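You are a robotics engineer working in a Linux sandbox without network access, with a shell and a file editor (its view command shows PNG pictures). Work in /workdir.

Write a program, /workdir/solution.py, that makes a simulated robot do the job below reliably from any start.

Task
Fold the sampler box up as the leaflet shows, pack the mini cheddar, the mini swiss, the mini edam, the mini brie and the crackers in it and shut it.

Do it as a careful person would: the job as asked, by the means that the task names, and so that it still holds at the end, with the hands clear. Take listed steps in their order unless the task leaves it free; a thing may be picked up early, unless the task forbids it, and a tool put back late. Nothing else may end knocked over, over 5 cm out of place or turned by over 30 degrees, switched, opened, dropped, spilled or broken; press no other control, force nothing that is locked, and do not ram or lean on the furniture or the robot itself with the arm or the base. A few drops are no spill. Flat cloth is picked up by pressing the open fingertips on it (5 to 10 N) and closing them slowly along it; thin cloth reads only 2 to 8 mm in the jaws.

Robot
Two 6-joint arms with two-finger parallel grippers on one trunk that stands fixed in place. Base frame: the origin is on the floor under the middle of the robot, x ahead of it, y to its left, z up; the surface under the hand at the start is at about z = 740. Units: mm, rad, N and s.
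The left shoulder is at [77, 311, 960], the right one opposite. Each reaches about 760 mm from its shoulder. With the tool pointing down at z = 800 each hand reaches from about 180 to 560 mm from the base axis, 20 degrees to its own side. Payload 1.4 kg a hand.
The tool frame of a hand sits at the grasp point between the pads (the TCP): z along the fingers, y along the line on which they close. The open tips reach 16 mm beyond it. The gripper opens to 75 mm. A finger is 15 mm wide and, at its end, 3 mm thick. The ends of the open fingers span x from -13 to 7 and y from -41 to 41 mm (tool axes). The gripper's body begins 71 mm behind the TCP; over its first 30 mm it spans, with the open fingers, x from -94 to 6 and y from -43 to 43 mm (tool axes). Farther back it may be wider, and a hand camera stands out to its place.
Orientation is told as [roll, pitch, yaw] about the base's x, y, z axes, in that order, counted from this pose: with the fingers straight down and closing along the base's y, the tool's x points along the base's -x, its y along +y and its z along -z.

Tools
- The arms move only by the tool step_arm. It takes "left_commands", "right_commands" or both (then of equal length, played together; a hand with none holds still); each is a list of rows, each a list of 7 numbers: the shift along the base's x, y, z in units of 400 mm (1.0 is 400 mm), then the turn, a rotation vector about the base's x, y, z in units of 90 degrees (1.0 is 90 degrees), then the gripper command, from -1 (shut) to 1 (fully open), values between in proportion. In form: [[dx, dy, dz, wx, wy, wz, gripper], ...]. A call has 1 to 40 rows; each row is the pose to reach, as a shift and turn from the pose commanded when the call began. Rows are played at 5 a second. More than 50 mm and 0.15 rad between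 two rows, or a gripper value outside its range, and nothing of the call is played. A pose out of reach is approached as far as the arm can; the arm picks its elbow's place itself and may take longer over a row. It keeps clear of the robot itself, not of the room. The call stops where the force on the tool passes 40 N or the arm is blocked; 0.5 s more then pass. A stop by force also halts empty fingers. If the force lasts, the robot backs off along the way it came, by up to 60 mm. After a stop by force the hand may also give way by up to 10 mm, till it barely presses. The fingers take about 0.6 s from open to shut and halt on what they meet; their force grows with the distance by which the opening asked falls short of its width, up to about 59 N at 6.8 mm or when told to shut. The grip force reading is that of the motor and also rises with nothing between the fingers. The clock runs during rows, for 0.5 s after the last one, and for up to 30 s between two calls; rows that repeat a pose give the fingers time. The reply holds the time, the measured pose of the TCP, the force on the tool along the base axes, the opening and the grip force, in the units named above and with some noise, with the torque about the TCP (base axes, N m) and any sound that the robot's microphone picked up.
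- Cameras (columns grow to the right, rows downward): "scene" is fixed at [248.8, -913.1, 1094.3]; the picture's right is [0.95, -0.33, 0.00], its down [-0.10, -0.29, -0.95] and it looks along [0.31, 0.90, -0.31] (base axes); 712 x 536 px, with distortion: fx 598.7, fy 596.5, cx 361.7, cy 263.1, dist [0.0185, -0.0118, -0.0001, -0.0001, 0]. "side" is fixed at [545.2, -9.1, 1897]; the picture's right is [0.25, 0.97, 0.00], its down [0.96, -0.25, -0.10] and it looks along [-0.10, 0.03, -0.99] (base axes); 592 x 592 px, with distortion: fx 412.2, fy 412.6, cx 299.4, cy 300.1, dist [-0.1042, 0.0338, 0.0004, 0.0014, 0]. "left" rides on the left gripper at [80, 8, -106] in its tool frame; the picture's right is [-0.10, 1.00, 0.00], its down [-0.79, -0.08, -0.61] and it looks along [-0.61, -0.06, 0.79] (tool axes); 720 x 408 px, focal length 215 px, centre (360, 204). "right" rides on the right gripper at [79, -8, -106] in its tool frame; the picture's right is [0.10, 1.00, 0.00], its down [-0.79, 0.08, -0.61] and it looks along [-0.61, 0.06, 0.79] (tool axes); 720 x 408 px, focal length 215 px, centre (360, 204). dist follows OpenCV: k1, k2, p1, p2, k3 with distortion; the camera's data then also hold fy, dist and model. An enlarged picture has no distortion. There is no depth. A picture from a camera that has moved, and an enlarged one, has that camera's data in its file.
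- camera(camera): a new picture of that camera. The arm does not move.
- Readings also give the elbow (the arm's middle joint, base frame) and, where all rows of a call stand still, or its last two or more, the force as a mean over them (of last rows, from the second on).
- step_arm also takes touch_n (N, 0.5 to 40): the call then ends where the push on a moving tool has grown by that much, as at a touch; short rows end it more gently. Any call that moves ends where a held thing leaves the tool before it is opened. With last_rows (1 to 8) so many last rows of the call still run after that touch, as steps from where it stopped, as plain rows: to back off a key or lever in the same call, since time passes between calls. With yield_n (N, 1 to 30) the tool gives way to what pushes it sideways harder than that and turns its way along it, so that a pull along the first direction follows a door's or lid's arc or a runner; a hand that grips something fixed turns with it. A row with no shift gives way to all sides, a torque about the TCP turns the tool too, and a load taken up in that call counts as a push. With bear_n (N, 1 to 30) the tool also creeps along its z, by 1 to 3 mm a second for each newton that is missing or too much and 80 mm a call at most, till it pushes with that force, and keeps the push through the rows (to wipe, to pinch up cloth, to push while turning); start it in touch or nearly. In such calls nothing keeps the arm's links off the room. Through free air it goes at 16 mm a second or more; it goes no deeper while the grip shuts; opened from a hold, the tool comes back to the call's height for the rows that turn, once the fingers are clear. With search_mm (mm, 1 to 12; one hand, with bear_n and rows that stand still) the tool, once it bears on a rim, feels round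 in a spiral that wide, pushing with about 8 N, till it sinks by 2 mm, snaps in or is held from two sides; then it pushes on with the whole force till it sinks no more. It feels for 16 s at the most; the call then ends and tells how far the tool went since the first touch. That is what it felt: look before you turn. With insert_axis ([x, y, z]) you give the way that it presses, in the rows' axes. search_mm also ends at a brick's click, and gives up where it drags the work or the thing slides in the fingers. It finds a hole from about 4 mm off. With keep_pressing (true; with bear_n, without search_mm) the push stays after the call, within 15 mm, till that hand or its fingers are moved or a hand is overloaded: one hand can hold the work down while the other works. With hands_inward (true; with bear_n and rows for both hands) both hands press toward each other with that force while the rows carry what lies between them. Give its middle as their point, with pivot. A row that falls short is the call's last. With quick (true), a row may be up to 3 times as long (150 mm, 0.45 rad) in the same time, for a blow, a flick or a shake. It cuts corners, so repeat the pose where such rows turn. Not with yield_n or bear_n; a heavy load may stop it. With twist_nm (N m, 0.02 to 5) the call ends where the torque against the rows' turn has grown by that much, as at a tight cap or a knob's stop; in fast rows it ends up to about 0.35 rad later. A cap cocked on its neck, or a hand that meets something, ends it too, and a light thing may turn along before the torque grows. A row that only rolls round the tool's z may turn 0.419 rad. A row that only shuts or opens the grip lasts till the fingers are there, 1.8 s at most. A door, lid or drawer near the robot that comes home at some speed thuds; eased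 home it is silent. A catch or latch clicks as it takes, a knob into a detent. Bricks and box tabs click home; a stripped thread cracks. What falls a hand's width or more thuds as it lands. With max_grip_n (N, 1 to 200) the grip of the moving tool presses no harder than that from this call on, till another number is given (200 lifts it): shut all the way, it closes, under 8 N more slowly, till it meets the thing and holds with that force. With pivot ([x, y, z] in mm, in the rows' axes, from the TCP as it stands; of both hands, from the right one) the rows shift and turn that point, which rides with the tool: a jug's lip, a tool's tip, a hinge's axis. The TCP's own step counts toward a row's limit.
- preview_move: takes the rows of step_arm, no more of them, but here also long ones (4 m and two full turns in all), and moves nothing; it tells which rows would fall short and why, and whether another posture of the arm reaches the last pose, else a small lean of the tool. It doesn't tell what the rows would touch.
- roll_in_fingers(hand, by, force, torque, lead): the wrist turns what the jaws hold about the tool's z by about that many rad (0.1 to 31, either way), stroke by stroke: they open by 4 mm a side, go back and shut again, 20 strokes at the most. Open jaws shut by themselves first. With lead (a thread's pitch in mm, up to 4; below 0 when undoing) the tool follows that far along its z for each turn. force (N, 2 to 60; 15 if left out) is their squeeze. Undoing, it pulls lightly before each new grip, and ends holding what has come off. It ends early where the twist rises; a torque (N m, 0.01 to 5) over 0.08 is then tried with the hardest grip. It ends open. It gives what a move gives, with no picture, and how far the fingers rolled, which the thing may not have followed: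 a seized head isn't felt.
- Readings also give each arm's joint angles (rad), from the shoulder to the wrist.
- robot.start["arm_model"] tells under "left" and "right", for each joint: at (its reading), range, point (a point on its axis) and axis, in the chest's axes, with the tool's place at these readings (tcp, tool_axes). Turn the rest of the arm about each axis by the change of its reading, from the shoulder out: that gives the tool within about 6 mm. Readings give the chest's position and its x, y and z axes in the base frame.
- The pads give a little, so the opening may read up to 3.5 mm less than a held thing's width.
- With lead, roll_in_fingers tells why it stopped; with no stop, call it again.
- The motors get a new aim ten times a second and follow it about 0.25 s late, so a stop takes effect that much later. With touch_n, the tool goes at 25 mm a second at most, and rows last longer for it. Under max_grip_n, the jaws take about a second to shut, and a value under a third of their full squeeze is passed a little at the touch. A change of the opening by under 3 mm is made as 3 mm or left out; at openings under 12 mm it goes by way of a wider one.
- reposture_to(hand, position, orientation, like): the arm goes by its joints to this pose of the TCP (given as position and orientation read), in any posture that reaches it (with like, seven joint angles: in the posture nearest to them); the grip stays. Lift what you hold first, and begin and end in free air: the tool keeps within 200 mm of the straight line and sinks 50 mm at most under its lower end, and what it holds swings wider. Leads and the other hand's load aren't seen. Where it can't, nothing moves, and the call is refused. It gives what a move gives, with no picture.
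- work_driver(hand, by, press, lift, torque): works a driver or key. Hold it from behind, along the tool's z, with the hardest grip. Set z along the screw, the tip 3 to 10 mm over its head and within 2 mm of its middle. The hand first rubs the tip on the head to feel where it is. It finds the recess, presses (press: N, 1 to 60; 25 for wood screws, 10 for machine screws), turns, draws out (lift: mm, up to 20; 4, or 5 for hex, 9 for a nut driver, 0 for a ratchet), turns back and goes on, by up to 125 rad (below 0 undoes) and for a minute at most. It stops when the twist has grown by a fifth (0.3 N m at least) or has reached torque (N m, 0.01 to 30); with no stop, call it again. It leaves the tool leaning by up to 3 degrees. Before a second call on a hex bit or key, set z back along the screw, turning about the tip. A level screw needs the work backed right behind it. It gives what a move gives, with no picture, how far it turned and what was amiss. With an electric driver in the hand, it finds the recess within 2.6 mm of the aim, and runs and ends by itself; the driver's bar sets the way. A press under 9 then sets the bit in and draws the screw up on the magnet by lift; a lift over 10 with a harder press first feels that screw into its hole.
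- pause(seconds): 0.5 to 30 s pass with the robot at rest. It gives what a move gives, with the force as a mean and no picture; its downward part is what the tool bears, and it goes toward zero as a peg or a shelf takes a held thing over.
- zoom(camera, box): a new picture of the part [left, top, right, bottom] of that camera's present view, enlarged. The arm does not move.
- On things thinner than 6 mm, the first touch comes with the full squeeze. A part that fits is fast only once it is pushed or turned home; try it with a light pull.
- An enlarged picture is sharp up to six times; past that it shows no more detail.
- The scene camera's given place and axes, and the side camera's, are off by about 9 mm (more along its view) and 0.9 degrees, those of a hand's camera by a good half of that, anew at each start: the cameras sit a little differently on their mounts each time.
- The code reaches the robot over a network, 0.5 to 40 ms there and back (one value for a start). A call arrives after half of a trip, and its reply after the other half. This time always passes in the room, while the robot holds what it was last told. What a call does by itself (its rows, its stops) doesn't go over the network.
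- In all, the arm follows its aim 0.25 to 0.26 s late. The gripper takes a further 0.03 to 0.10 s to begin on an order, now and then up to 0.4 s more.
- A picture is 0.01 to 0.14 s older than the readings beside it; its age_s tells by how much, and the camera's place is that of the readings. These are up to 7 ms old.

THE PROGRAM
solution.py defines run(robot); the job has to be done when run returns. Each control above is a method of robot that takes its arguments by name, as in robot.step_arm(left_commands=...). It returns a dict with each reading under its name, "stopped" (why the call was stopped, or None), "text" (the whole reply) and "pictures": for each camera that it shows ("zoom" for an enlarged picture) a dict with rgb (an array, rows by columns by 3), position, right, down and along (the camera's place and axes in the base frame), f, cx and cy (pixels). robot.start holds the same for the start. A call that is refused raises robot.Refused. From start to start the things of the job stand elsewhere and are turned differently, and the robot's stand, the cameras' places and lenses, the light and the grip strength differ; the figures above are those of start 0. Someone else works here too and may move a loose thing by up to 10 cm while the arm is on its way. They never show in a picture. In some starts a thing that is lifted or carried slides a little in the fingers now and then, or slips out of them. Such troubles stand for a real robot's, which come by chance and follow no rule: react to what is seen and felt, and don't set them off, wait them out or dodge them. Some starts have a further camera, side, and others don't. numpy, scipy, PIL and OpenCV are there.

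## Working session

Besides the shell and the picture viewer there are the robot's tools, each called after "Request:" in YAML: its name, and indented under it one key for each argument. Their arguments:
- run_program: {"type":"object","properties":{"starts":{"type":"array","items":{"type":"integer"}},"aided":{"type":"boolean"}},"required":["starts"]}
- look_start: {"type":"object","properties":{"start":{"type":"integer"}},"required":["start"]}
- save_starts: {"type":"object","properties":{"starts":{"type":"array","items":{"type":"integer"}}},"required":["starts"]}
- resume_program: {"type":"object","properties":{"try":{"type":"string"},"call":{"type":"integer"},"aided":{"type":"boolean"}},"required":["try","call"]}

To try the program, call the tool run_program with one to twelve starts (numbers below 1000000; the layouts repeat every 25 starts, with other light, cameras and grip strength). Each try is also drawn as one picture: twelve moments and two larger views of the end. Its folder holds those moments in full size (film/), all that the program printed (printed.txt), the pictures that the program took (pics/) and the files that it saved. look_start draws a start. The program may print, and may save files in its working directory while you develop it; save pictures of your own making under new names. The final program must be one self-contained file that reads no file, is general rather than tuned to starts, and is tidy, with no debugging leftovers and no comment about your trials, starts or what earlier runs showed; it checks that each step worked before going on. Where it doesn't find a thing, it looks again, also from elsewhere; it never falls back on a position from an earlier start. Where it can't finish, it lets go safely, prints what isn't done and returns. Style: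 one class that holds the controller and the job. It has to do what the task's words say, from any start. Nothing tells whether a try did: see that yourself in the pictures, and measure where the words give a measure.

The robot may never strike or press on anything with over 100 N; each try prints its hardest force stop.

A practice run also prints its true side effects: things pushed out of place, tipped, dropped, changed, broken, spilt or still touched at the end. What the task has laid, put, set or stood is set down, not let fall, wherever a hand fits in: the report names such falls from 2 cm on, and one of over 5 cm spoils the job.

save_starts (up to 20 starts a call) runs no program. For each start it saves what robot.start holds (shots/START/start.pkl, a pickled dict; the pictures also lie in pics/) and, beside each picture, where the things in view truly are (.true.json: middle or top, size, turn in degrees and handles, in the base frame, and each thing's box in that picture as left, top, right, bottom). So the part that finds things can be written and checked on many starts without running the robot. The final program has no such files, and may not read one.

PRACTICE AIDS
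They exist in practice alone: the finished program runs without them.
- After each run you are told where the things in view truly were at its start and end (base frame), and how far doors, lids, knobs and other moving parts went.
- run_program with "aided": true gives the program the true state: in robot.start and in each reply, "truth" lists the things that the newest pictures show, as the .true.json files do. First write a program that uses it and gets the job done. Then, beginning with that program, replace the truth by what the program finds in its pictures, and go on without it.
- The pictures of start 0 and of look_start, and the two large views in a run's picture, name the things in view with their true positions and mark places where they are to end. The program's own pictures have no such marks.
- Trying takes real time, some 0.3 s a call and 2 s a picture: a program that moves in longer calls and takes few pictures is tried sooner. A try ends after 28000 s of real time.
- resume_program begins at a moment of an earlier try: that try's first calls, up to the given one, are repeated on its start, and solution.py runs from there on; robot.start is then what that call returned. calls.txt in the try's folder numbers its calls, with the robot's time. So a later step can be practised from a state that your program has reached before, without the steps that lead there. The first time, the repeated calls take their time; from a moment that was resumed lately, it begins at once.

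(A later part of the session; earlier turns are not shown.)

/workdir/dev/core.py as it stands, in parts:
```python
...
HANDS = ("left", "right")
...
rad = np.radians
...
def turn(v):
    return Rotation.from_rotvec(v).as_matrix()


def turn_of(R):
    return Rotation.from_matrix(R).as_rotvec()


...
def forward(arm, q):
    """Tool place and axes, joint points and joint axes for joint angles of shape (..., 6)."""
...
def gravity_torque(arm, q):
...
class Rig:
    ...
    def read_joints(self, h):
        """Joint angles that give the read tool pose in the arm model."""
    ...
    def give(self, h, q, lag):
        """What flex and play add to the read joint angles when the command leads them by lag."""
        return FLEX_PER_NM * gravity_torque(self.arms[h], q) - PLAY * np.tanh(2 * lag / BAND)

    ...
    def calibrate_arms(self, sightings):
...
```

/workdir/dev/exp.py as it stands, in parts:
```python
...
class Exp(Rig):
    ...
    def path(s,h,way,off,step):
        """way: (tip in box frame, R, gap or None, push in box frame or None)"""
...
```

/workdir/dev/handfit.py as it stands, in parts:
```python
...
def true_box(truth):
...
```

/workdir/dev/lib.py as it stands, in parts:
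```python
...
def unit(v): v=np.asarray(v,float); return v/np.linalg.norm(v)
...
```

View /workdir/dev/m.png

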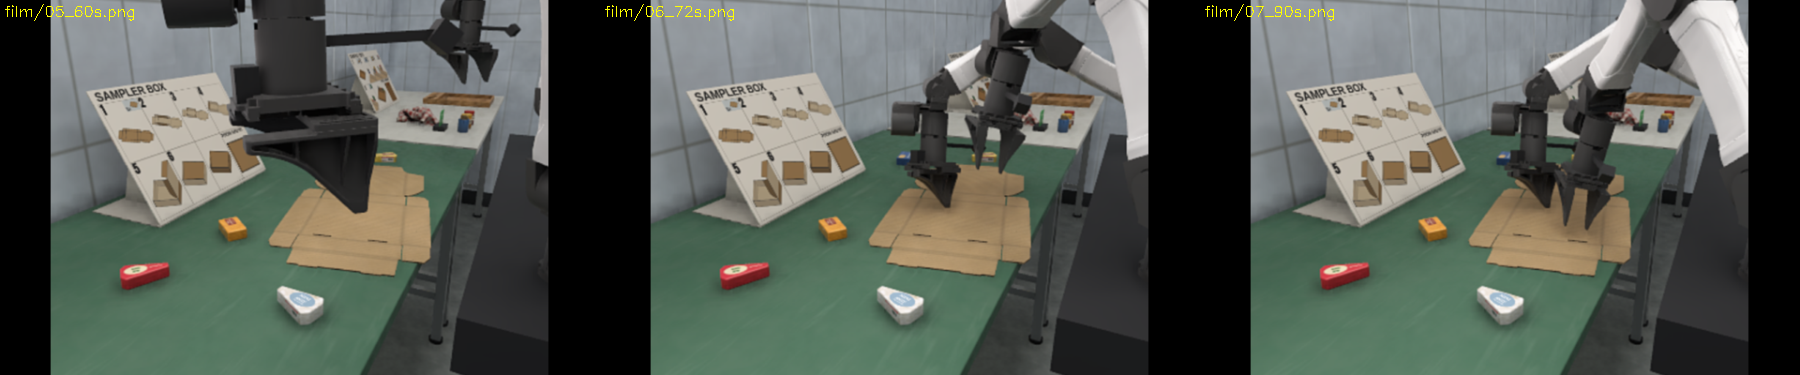

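```bash
cd /workdir; cat > solution.py <<'E'
import sys
sys.path.insert(0,'/workdir/dev')
from exp import *
def run(robot):
    c=Exp(robot,'/workdir/runs/010_start11/state36.pkl')
    for rows in ([[-.05*k,-.03*k,0,0,0,0,0] for k in range(1,5)],[[0,-.3,0,0,0,0,0]],[[0.3,0,0,0,0,0,0]],[[-.5,0.2,0.3,0,0,0,0]],[[.9,0.2,0.,0,0,0,0]]):
        t=time.time(); r=robot.preview_move(left_commands=rows); print(round(time.time()-t,2),{k:v for k,v in r.items()})
E
cat > dev/t_cal.py <<'E'
from exp import *
from handfit import true_box
np.set_printoptions(precision=2,suppress=True,linewidth=200)
for s in (11,4,7):
    D=pickle.load(open(f'/workdir/runs/007_start{s}/data.pkl','rb')); F=pickle.load(open(f'hf{s}.pkl','rb')); B=true_box(D['truth'])
    for sel in (slice(None),slice(0,None,5),slice(1,None,5),slice(2,None,5)):
        r=Rig(SimpleNamespace(start=D['start'])); p0=r.place=np.array([*B.o[:2],np.arctan2(B.R[1,0],B.R[0,0])]); S=[]
        for h,i,R0,t0,R,t,n,med,Inf in F[sel]:
            r.reply=D['log'][i]; q=r.read_joints(h); S.append((h,q+r.give(h,q,D['log'][i]['cmd'][h]-q),SimpleNamespace(R=R,t=t,information=Inf)))
        rms=r.calibrate_arms(S); print(s,len(S),round(rms,2),(r.place-p0)*[1,1,57.3],*[np.r_[np.degrees(r.arms[h].offset),r.mounts[h][1]] for h in HANDS])
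E
cd dev; python3 t_cal.py
```

```text
11 56 0.82 [-2.1  10.9   1.76] [  -1.77   -0.58    0.18    2.03    0.92    2.35   82.43    3.53 -104.93] [   2.12   -0.79   -0.18   -1.94    1.17   -0.51   71.64   -6.95 -106.2 ]
11 12 0.61 [-1.99  9.76  1.66] [  -1.6    -0.38   -0.28    2.35    0.86    2.42   82.87    3.7  -104.16] [   1.97   -0.78   -0.01   -2.07    1.14   -0.62   71.84   -6.76 -106.78]
11 11 0.73 [-2.77 10.35  1.69] [  -1.6    -0.91    0.45    2.08    0.96    2.37   81.97    3.77 -103.63] [   2.15   -0.9     0.01   -1.97    1.11   -0.38   71.86   -7.3  -106.18]
11 11 0.79 [-2.14 12.04  1.81] [  -1.85   -0.98    0.46    2.16    0.95    2.28   81.69    3.91 -103.3 ] [   2.17   -0.68   -0.68   -1.52    1.22   -0.43   71.47   -6.74 -105.02]
4 56 0.97 [ 2.93 -8.32 -1.14] [   1.1    -0.67   -0.42   -1.93   -0.45   -1.68   77.64    6.57 -106.49] [  -0.89   -0.65    0.4     0.11    1.1    -3.83   83.89  -10.03 -106.62]
4 12 0.71 [ 2.42 -7.46 -1.21] [   1.08   -0.76   -0.27   -1.95   -0.4    -1.81   77.88    6.7  -106.59] [  -0.87   -0.42    0.5    -0.13    0.99   -3.75   84.64   -9.49 -108.07]
4 11 0.86 [ 2.02 -5.62 -1.07] [   0.87   -1.18    0.18   -1.92   -0.37   -1.9    77.39    6.77 -105.84] [  -0.49   -0.37    0.34   -0.05    1.01   -3.48   83.62   -9.64 -108.23]
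4 11 0.79 [ 2.36 -5.17 -0.94] [   0.66   -1.23    0.22   -1.91   -0.62   -1.85   77.43    6.87 -105.22] [  -0.59   -0.38   -0.36    0.58    1.15   -3.6    83.43   -9.58 -105.48]
7 56 0.92 [ 5.3  -1.32 -0.19] [   0.72   -0.63   -0.31   -1.66    0.83   -3.14   76.27    6.36 -100.7 ] [  -0.09   -0.24   -0.89   -0.71    0.52   -1.47   76.33   -6.82 -109.19]
7 12 0.72 [ 5.04 -0.33 -0.06] [   0.56   -0.55   -0.19   -1.69    0.62   -3.09   76.7     6.19 -101.53] [   0.08   -0.35   -0.86   -0.7     0.47   -1.35   75.99   -6.85 -108.67]
7 11 0.83 [ 5.51 -0.54 -0.23] [   0.61   -0.64   -0.35   -1.59    0.73   -3.32   76.31    6.59 -100.81] [  -0.08   -0.26   -0.94   -0.81    0.41   -1.34   76.26   -6.73 -109.23]
7 11 0.66 [ 5.43 -0.48 -0.1 ] [   0.63   -0.59   -0.18   -1.88    0.88   -3.11   76.26    5.92 -101.66] [  -0.12   -0.18   -1.24   -0.49    0.49   -1.58   76.52   -5.95 -108.48]
```

Request:
resume_program:
  try: "010_start11"
  call: 36
  aided: true

```text
start 11: the program ran to its end; ended at 75 s after 5 calls; force stops 0; side effects: sampler is still touched; picture: runs/011_start11/film.png
truly, at the start (base frame, mm): sampler box middle [418.0, 6.0, 741.0], turned -168.0 degrees; mini cheddar middle [612.0, 175.0, 751.0], turned -37.0 degrees; sampler box inside top [418.0, 4.0, 743.0], turned -168.0 degrees; mini swiss middle [495.0, -439.0, 751.0], turned -144.0 degrees; mini edam middle [639.0, 376.0, 751.0], turned 49.0 degrees; mini brie middle [384.0, 341.0, 751.0], turned 163.0 degrees; crackers middle [702.0, -331.0, 751.0], turned 104.0 degrees; sampler box right front ear middle [270.0, 104.0, 741.0], turned to -0.0 degrees (shut 90.0, open 0.0); sampler box wall top middle [384.0, 160.0, 741.0], turned to -0.0 degrees (shut 90.0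, open 0.0); sampler box front wall middle [390.0, 131.0, 741.0], turned to -0.0 degrees (shut 90.0, open 0.0); sampler box inner wall middle [378.0, 189.0, 741.0], turned to 0.0 degrees (shut 90.0, open 0.0); sampler box right side middle [298.0, -21.0, 741.0], turned to 0.0 degrees (shut 90.0, open 0.0); sampler box left front ear middle [511.0, 157.0, 741.0], turned to -0.0 degrees (shut 90.0, open 0.0); sampler box left side middle [538.0, 32.0, 741.0], turned to 0.0 degrees (shut 90.0, open 0.0); sampler box right lid wing middle [362.0, -268.0, 741.0], turned to 0.0 degrees (shut 90.0, open 0.0); sampler box right back ear middle [325.0, -145.0, 741.0], turned to 0.0 degrees (shut 90.0, open 0.0)
truly, at the end (base frame, mm): sampler box middle [418.0, 6.0, 741.0], turned -168.0 degrees; mini cheddar middle [612.0, 175.0, 751.0], turned -37.0 degrees; sampler box inside top [418.0, 4.0, 743.0], turned -168.0 degrees; mini swiss middle [495.0, -439.0, 751.0], turned -144.0 degrees; mini edam middle [639.0, 376.0, 751.0], turned 49.0 degrees; mini brie middle [384.0, 341.0, 751.0], turned 163.0 degrees; crackers middle [702.0, -331.0, 751.0], turned 104.0 degrees; sampler box back wall middle [446.0, -120.0, 741.0], turned to 0.0 degrees (shut 90.0, open 0.0); sampler box right front ear middle [270.0, 104.0, 742.0], turned to -0.0 degrees (shut 90.0, open 0.0); sampler box front wall middle [390.0, 131.0, 741.0], turned to -0.0 degrees (shut 90.0, open 0.0); sampler box wall top middle [384.0, 160.0, 742.0], turned to -0.0 degrees (shut 90.0, open 0.0); sampler box left side middle [538.0, 32.0, 742.0], turned to 0.0 degrees (shut 90.0, open 0.0); sampler box right side middle [298.0, -21.0, 742.0], turned to 0.0 degrees (shut 90.0, open 0.0); sampler box left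 back ear middle [566.0, -93.0, 742.0], turned to 0.0 degrees (shut 90.0, open 0.0); sampler box inner wall middle [378.0, 189.0, 741.0], turned to -0.0 degrees (shut 90.0, open 0.0); sampler box right back ear middle [325.0, -145.0, 742.0], turned to 0.0 degrees (shut 90.0, open 0.0)
truly, parts that move: sampler box right front ear turns from 90 (shut) to 0 (open) degrees: -0 at the start, -0 to -0 on the way, -0 at the end; sampler box wall top turns from 90 (shut) to 0 (open) degrees: -0 at the start, -0 to -0 on the way, -0 at the end; sampler box front wall turns from 90 (shut) to 0 (open) degrees: -0 at the start, -0 to -0 on the way, -0 at the end; sampler box inner wall turns from 90 (shut) to 0 (open) degrees: 0 at the start, 0 to 0 on the way, -0 at the end; sampler box right side turns from 90 (shut) to 0 (open) degrees: 0 at the start, 0 to 0 on the way, 0 at the end; sampler box left front ear turns from 90 (shut) to 0 (open) degrees: -0 at the start, -0 to -0 on the way, -0 at the end; sampler box left side turns from 90 (shut) to 0 (open) degrees: 0 at the start, 0 to 0 on the way, 0 at the end; sampler box right lid wing turns from 90 (shut) to 0 (open) degrees: 0 at the start, 0 to 0 on the way, 0 at the end
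]}, {'name': 'sampler box inside', 'top': [418.0, 4.0, 743.0], 'size': [166.0, 166.0], 'yaw': -168.0}, {'name': 'mini swiss', 'centre': [495.0, -439.0, 751.0], 'size': [75.0, 48.0, 22.0], 'yaw': -144.0, 'tilt': 0, 'foot_top_z': [740.0, 762.0]}, {'name': 'mini edam', 'centre': [639.0, 376.0, 751.0], 'size': [75.0, 48.0, 22.0], 'yaw': 49.0, 'tilt': 0, 'foot_top_z': [740.0, 762.0]}, {'name': 'mini brie', 'centre': [384.0, 341.0, 751.0], 'size': [75.0, 50.0, 22.0], 'yaw': 163.0, 'tilt': 0, 'foot_top_z': [740.0, 762.0]}, {'name': 'crackers', 'centre': [702.0, -331.0, 751.0], 'size': [75.0, 42.0, 22.0], 'yaw': 104.0, 'tilt': 0, 'foot_top_z': [740.0, 762.0]}, {'name': 'sampler box back wall', 'centre': [446.0, -120.0, 741.0], 'moves': 'turns', 'axis': [-0.98, -0.21, 0.0], 'pivot': [440.0, -94.0, 741.0], 'now': 0.0, 'shut_open': [90.0, 0.0]}, {'name': 'sampler box right front ear', 'centre': [270.0, 104.0, 742.0], 'handles': [[270.0, 127.0, 742.0]], 'moves': 'turns', 'axis': [0.98, 0.21, 0.0], 'pivot': [276.0, 75.0, 742.0], 'now': -0.0, 'shut_open': [90.0, 0.0]}, {'name': 'sampler box front wall', 'centre': [390.0, 131.0, 741.0], 'moves': 'turns', 'axis': [0.98, 0.21, 0.0], 'pivot': [396.0, 105.0, 741.0], 'now': -0.0, 'shut_open': [90.0, 0.0]}, {'name': 'sampler box wall top', 'centre': [384.0, 160.0, 742.0], 'moves': 'turns', 'axis': [0.98, 0.21, 0.0], 'pivot': [385.0, 157.0, 742.0], 'now': -0.0, 'shut_open': [90.0, 0.0]}, {'name': 'sampler box left side', 'centre': [538.0, 32.0, 742.0], 'moves': 'turns', 'axis': [0.21, -0.98, 0.0], 'pivot': [512.0, 26.0, 741.0], 'now': 0.0, 'shut_open': [90.0, 0.0]}, {'name': 'sampler box right side', 'centre': [298.0, -21.0, 742.0], 'moves': 'turns', 'axis': [-0.21, 0.98, 0.0], 'pivot': [324.0, -15.0, 741.0], 'now': 0.0, 'shut_open': [90.0, 0.0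]}, {'name': 'sampler box left back ear', 'centre': [566.0, -93.0, 742.0], 'handles': [[560.0, -117.0, 742.0]], 'moves': 'turns', 'axis': [-0.98, -0.21, 0.0], 'pivot': [560.0, -64.0, 741.0], 'now': 0.0, 'shut_open': [90.0, 0.0]}, {'name': 'sampler box inner wall', 'centre': [378.0, 189.0, 741.0], 'handles': [[374.0, 206.0, 741.0]], 'moves': 'turns', 'axis': [0.98, 0.21, 0.0], 'pivot': [383.0, 163.0, 742.0], 'now': -0.0, 'shut_open': [90.0, 0.0]}, {'name': 'sampler box right back ear', 'centre': [325.0, -145.0, 742.0], 'handles': [[334.0, -167.0, 742.0]], 'moves': 'turns', 'axis': [-0.98, -0.21, 0.0], 'pivot': [318.0, -117.0, 741.0], 'now': 0.0, 'shut_open': [90.0, 0.0]}], 'pictures': {}}
```

```bash
cd /workdir; cut -c1-520 runs/011_start11/printed.txt; cat > dev/errmodel2.py <<'E'
from exp import *
from lib import Box
np.set_printoptions(precision=2,suppress=True,linewidth=220)
for s in (11,4,7):
  D=pickle.load(open(f'/workdir/runs/007_start{s}/data.pkl','rb')); F=pickle.load(open(f'hf{s}.pkl','rb'))
  r=Rig(SimpleNamespace(start=D['start']))
  for h in HANDS:
    Q=[];L=[];Rs=[];ts=[]
    for hh,i,R0,t0,R,t,n,med,Inf in F:
        if hh==h: r.reply=D['log'][i]; q=r.read_joints(h); Q.append(q); L.append(D['log'][i]['cmd'][h]-q); Rs.append(R); ts.append(t)
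    Q,L,Rs,ts=map(np.array,(Q,L,Rs,ts)); A=r.arms[h]; G=gravity_torque(A,Q); Rm,tm=r.mounts[h]
    def res(x):
        q=Q+rad(x[:6])+r.give(h,Q,L)+rad(x[18:24])*G+rad(x[24:30])*(Q-Q.mean(0))
        p,R,pts,ax=forward(A,q); p=p+unit(pts[:,2]-pts[:,1])*x[30]+unit(pts[:,3]-pts[:,2])*x[31]+unit(pts[:,4]-pts[:,3])*x[32]
        B=turn(rad(np.r_[x[15:17],0])); p=(p-A.points[0])@B.T+A.points[0]+x[12:15]; R=B@R
        Rc=R@turn(rad(x[9:12]))@Rm; tc=p+R@(tm+x[6:9]); v=Rm.T@(np.array([0,0,16])-tm)
        return np.c_[tc+Rc@v-ts-Rs@v,np.degrees(turn_of(Rc@Rs.transpose(0,2,1)))*3]
    sig=np.r_[[3]*6,[3]*3,[.5]*3,[5]*3,.5,.5,1,[.3]*6,[1]*6,2,2,2]
    for name,idx in (('off',[]),('xy',[12,13]),('base',range(12,17)),('base+flex',range(12,24)),('base+scale',[*range(12,17),*range(24,30)]),('base+len',[*range(12,17),30,31,32])):
        m=np.zeros(33); m[:12]=1; m[list(idx)]=1
        o=least_squares(lambda x:np.r_[res(x*m).ravel()/.4,x/sig],np.zeros(33)); e=res(o.x*m)
        print(s,h[0],name.ljust(10),'chi %4.0f'%(2*o.cost),e[:,:3].std(0),o.x[list(idx)])
E
cd dev; python3 errmodel2.py
```

```text
0.05 {'stopped': None, 'text': 'every row is in reach', 'every row is in reach': '', 'truth': [{'name': 'sampler box', 'centre': [418.0, 6.0, 741.0], 'size': [193.0, 203.0, 3.0], 'yaw': -168.0, 'tilt': 0, 'foot_top_z': [740.0, 743.0]}, {'name': 'mini cheddar', 'centre': [612.0, 175.0, 751.0], 'size': [66.0, 40.0, 22.0], 'yaw': -37.0, 'tilt': 0, 'foot_top_z': [740.0, 762.0]}, {'name': 'sampler box inside', 'top': [418.0, 4.0, 743.0], 'size': [166.0, 166.0], 'yaw': -168.0}, {'name': 'mini swiss', 'centre': [495.0, -4
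0.08 {'stopped': None, 'text': 'left hand would fall short: row 1 (row 1: the arm would meet the other arm; short by 76.0 mm and 0.0 rad; no clear posture reaches the last pose from here; it does with the tool turned by [-0.14, -0.489, -0.087] rad about the base axes)', 'left hand would fall short': 'row 1 (row 1: the arm would meet the other arm; short by 76.0 mm and 0.0 rad; no clear posture reaches the last pose from here; it does with the tool turned by [-0.14, -0.489, -0.087] rad about the base axes)', 'truth'
0.07 {'stopped': None, 'text': 'left hand would fall short: row 1 (row 1: the arm would meet the other arm; short by 73.0 mm and 0.0 rad; no clear posture reaches the last pose from here; it does with the tool turned by [-0.14, -0.489, -0.087] rad about the base axes)', 'left hand would fall short': 'row 1 (row 1: the arm would meet the other arm; short by 73.0 mm and 0.0 rad; no clear posture reaches the last pose from here; it does with the tool turned by [-0.14, -0.489, -0.087] rad about the base axes)', 'truth'
0.08 {'stopped': None, 'text': "left hand would fall short: row 1 (row 1: the arm would meet the robot's body; short by 66.0 mm and 0.0 rad; another posture of the arm reaches the last pose)", 'left hand would fall short': "row 1 (row 1: the arm would meet the robot's body; short by 66.0 mm and 0.0 rad; another posture of the arm reaches the last pose)", 'truth': [{'name': 'sampler box', 'centre': [418.0, 6.0, 741.0], 'size': [193.0, 203.0, 3.0], 'yaw': -168.0, 'tilt': 0, 'foot_top_z': [740.0, 743.0]}, {'name': 'mi
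0.11 {'stopped': None, 'text': 'left hand would fall short: row 1 (row 1: the arm would meet the other arm; short by 309.0 mm and 0.0 rad; no clear posture reaches the last pose from here)', 'left hand would fall short': 'row 1 (row 1: the arm would meet the other arm; short by 309.0 mm and 0.0 rad; no clear posture reaches the last pose from here)', 'truth': [{'name': 'sampler box', 'centre': [418.0, 6.0, 741.0], 'size': [193.0, 203.0, 3.0], 'yaw': -168.0, 'tilt': 0, 'foot_top_z': [740.0, 743.0]}, {'name': 'mini c
11 l off        chi 1574 [1.34 1.96 1.36] []
11 l xy         chi  370 [0.54 0.62 0.87] [11.63 -0.5 ]
11 l base       chi  218 [0.41 0.56 0.47] [11.72  0.25 -4.45  0.15 -0.93]
11 l base+flex  chi  203 [0.43 0.54 0.42] [11.39  0.73 -3.39 -0.03 -1.14  0.   -0.   -0.02 -0.08  0.16  0.41 -0.06]
11 l base+scale chi  190 [0.4  0.51 0.42] [10.27  1.84 -3.74  0.11 -0.94 -0.44 -0.04  0.22 -0.   -0.3  -0.02]
11 l base+len   chi  217 [0.4  0.56 0.48] [11.95  0.09 -3.55  0.17 -0.9  -0.57  0.05  0.05]
11 r off        chi  856 [0.78 1.46 0.77] []
11 r xy         chi  190 [0.48 0.42 0.53] [-7.77  0.69]
11 r base       chi  130 [0.43 0.39 0.26] [-7.29  0.59 -2.49 -0.1  -0.53]
11 r base+flex  chi  126 [0.4  0.4  0.26] [-7.38  0.42 -1.32 -0.11 -0.53 -0.    0.   -0.01  0.06  0.06  0.08 -0.06]
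11 r base+scale chi  111 [0.38 0.39 0.25] [-6.87  0.94 -2.64 -0.05 -0.61  0.11 -0.04 -0.16 -0.32 -0.18 -0.12]
11 r base+len   chi  120 [0.37 0.37 0.27] [-6.71  0.75 -0.55 -0.22 -0.43 -1.    0.41 -1.6 ]
4 l off        chi  614 [0.92 1.03 0.76] []
4 l xy         chi  225 [0.42 0.47 0.57] [-6.96 -1.43]
4 l base       chi  141 [0.4  0.43 0.28] [-7.34 -0.87 -0.56  0.07 -0.92]
4 l base+flex  chi  138 [0.4  0.45 0.28] [-6.89 -0.86 -1.47  0.09 -0.94  0.    0.    0.01 -0.   -0.1   0.08 -0.07]
4 l base+scale chi  136 [0.4  0.44 0.27] [-6.46 -1.22 -1.17  0.07 -1.    0.12  0.17  0.01  0.1  -0.09  0.02]
4 l base+len   chi  141 [0.4  0.43 0.28] [-7.35 -0.9  -0.53  0.08 -0.91 -0.02  0.05 -0.17]
4 r off        chi  638 [0.95 0.69 1.02] []
4 r xy         chi  360 [0.53 0.49 0.89] [2.71 2.93]
4 r base       chi  108 [0.38 0.28 0.34] [ 3.84  2.69 -2.5  -0.15 -1.24]
4 r base+flex  chi   98 [0.37 0.29 0.34] [ 3.8   2.41 -1.08 -0.14 -1.27  0.    0.   -0.01  0.02  0.18  0.2  -0.05]
4 r base+scale chi   91 [0.34 0.28 0.34] [ 3.89  2.62 -1.7  -0.17 -1.23 -0.1  -0.22 -0.21 -0.34 -0.18 -0.05]
4 r base+len   chi  102 [0.35 0.27 0.34] [ 4.85  3.49 -1.1  -0.26 -1.13 -1.12 -0.5  -0.36]
7 l off        chi  593 [0.8  0.88 0.82] []
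7 l xy         chi  223 [0.36 0.29 0.47] [-7.25 -2.21]
7 l base       chi  194 [0.35 0.26 0.35] [-6.9  -1.95  0.27  0.17 -0.32]
7 l base+flex  chi  180 [0.41 0.26 0.35] [-7.26 -1.69  3.14  0.08 -0.57  0.    0.   -0.04  0.1  -0.13  0.35 -0.03]
7 l base+scale chi  180 [0.41 0.27 0.35] [-7.34 -1.63  2.7   0.1  -0.55 -0.06 -0.2   0.01  0.07 -0.27 -0.01]
7 l base+len   chi  193 [0.34 0.27 0.35] [-6.64 -2.1  -0.3   0.18 -0.27  0.1  -0.35 -0.11]
7 r off        chi  559 [0.82 0.78 0.66] []
7 r xy         chi  314 [0.54 0.56 0.7 ] [-4.29  1.72]
7 r base       chi  143 [0.41 0.39 0.37] [-3.85  1.07 -2.5   0.06 -1.04]
7 r base+flex  chi  120 [0.41 0.37 0.29] [-4.12  0.7  -1.4   0.19 -1.25  0.    0.   -0.02 -0.13  0.19  0.34  0.  ]
7 r base+scale chi  121 [0.42 0.38 0.31] [-4.38  0.58 -1.56  0.26 -1.31  0.    0.03  0.14 -0.09 -0.32 -0.05]
7 r base+len   chi  133 [0.42 0.36 0.32] [-4.14  0.87  1.08  0.14 -1.09 -1.28  0.98  0.48]
```

```bash
cd /workdir; ls; ls dev runs; wc -l dev/*.py; cat solution.py
```

```text
dev
pics
runs
shots
solution.py
start0
dev:
__pycache__
band.py
core.py
errmodel.py
errmodel2.py
exp.py
geo.py
handfit.py
hf11.pkl
hf4.pkl
hf7.pkl
ident.py
jc.py
lib.py
m.png
m2.png
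model.py
montage.py
rect.png
rect.py
t_cal.py
t_core.py
tips.py
truths.py

runs:
003_start8
004_start11
005_start11
006_start11
007_start11
007_start4
007_start7
008_start9
009_start9
010_start11
011_start11
   20 dev/band.py
  526 dev/core.py
   36 dev/errmodel.py
   22 dev/errmodel2.py
   61 dev/exp.py
   14 dev/geo.py
   54 dev/handfit.py
   26 dev/ident.py
   29 dev/jc.py
   92 dev/lib.py
   52 dev/model.py
   17 dev/montage.py
   21 dev/rect.py
   10 dev/t_cal.py
   15 dev/t_core.py
   14 dev/tips.py
   12 dev/truths.py
 1021 total
import sys
sys.path.insert(0,'/workdir/dev')
from exp import *
def run(robot):
    c=Exp(robot,'/workdir/runs/010_start11/state36.pkl')
    for rows in ([[-.05*k,-.03*k,0,0,0,0,0] for k in range(1,5)],[[0,-.3,0,0,0,0,0]],[[0.3,0,0,0,0,0,0]],[[-.5,0.2,0.3,0,0,0,0]],[[.9,0.2,0.,0,0,0,0]]):
        t=time.time(); r=robot.preview_move(left_commands=rows); print(round(time.time()-t,2),{k:v for k,v in r.items()})
```

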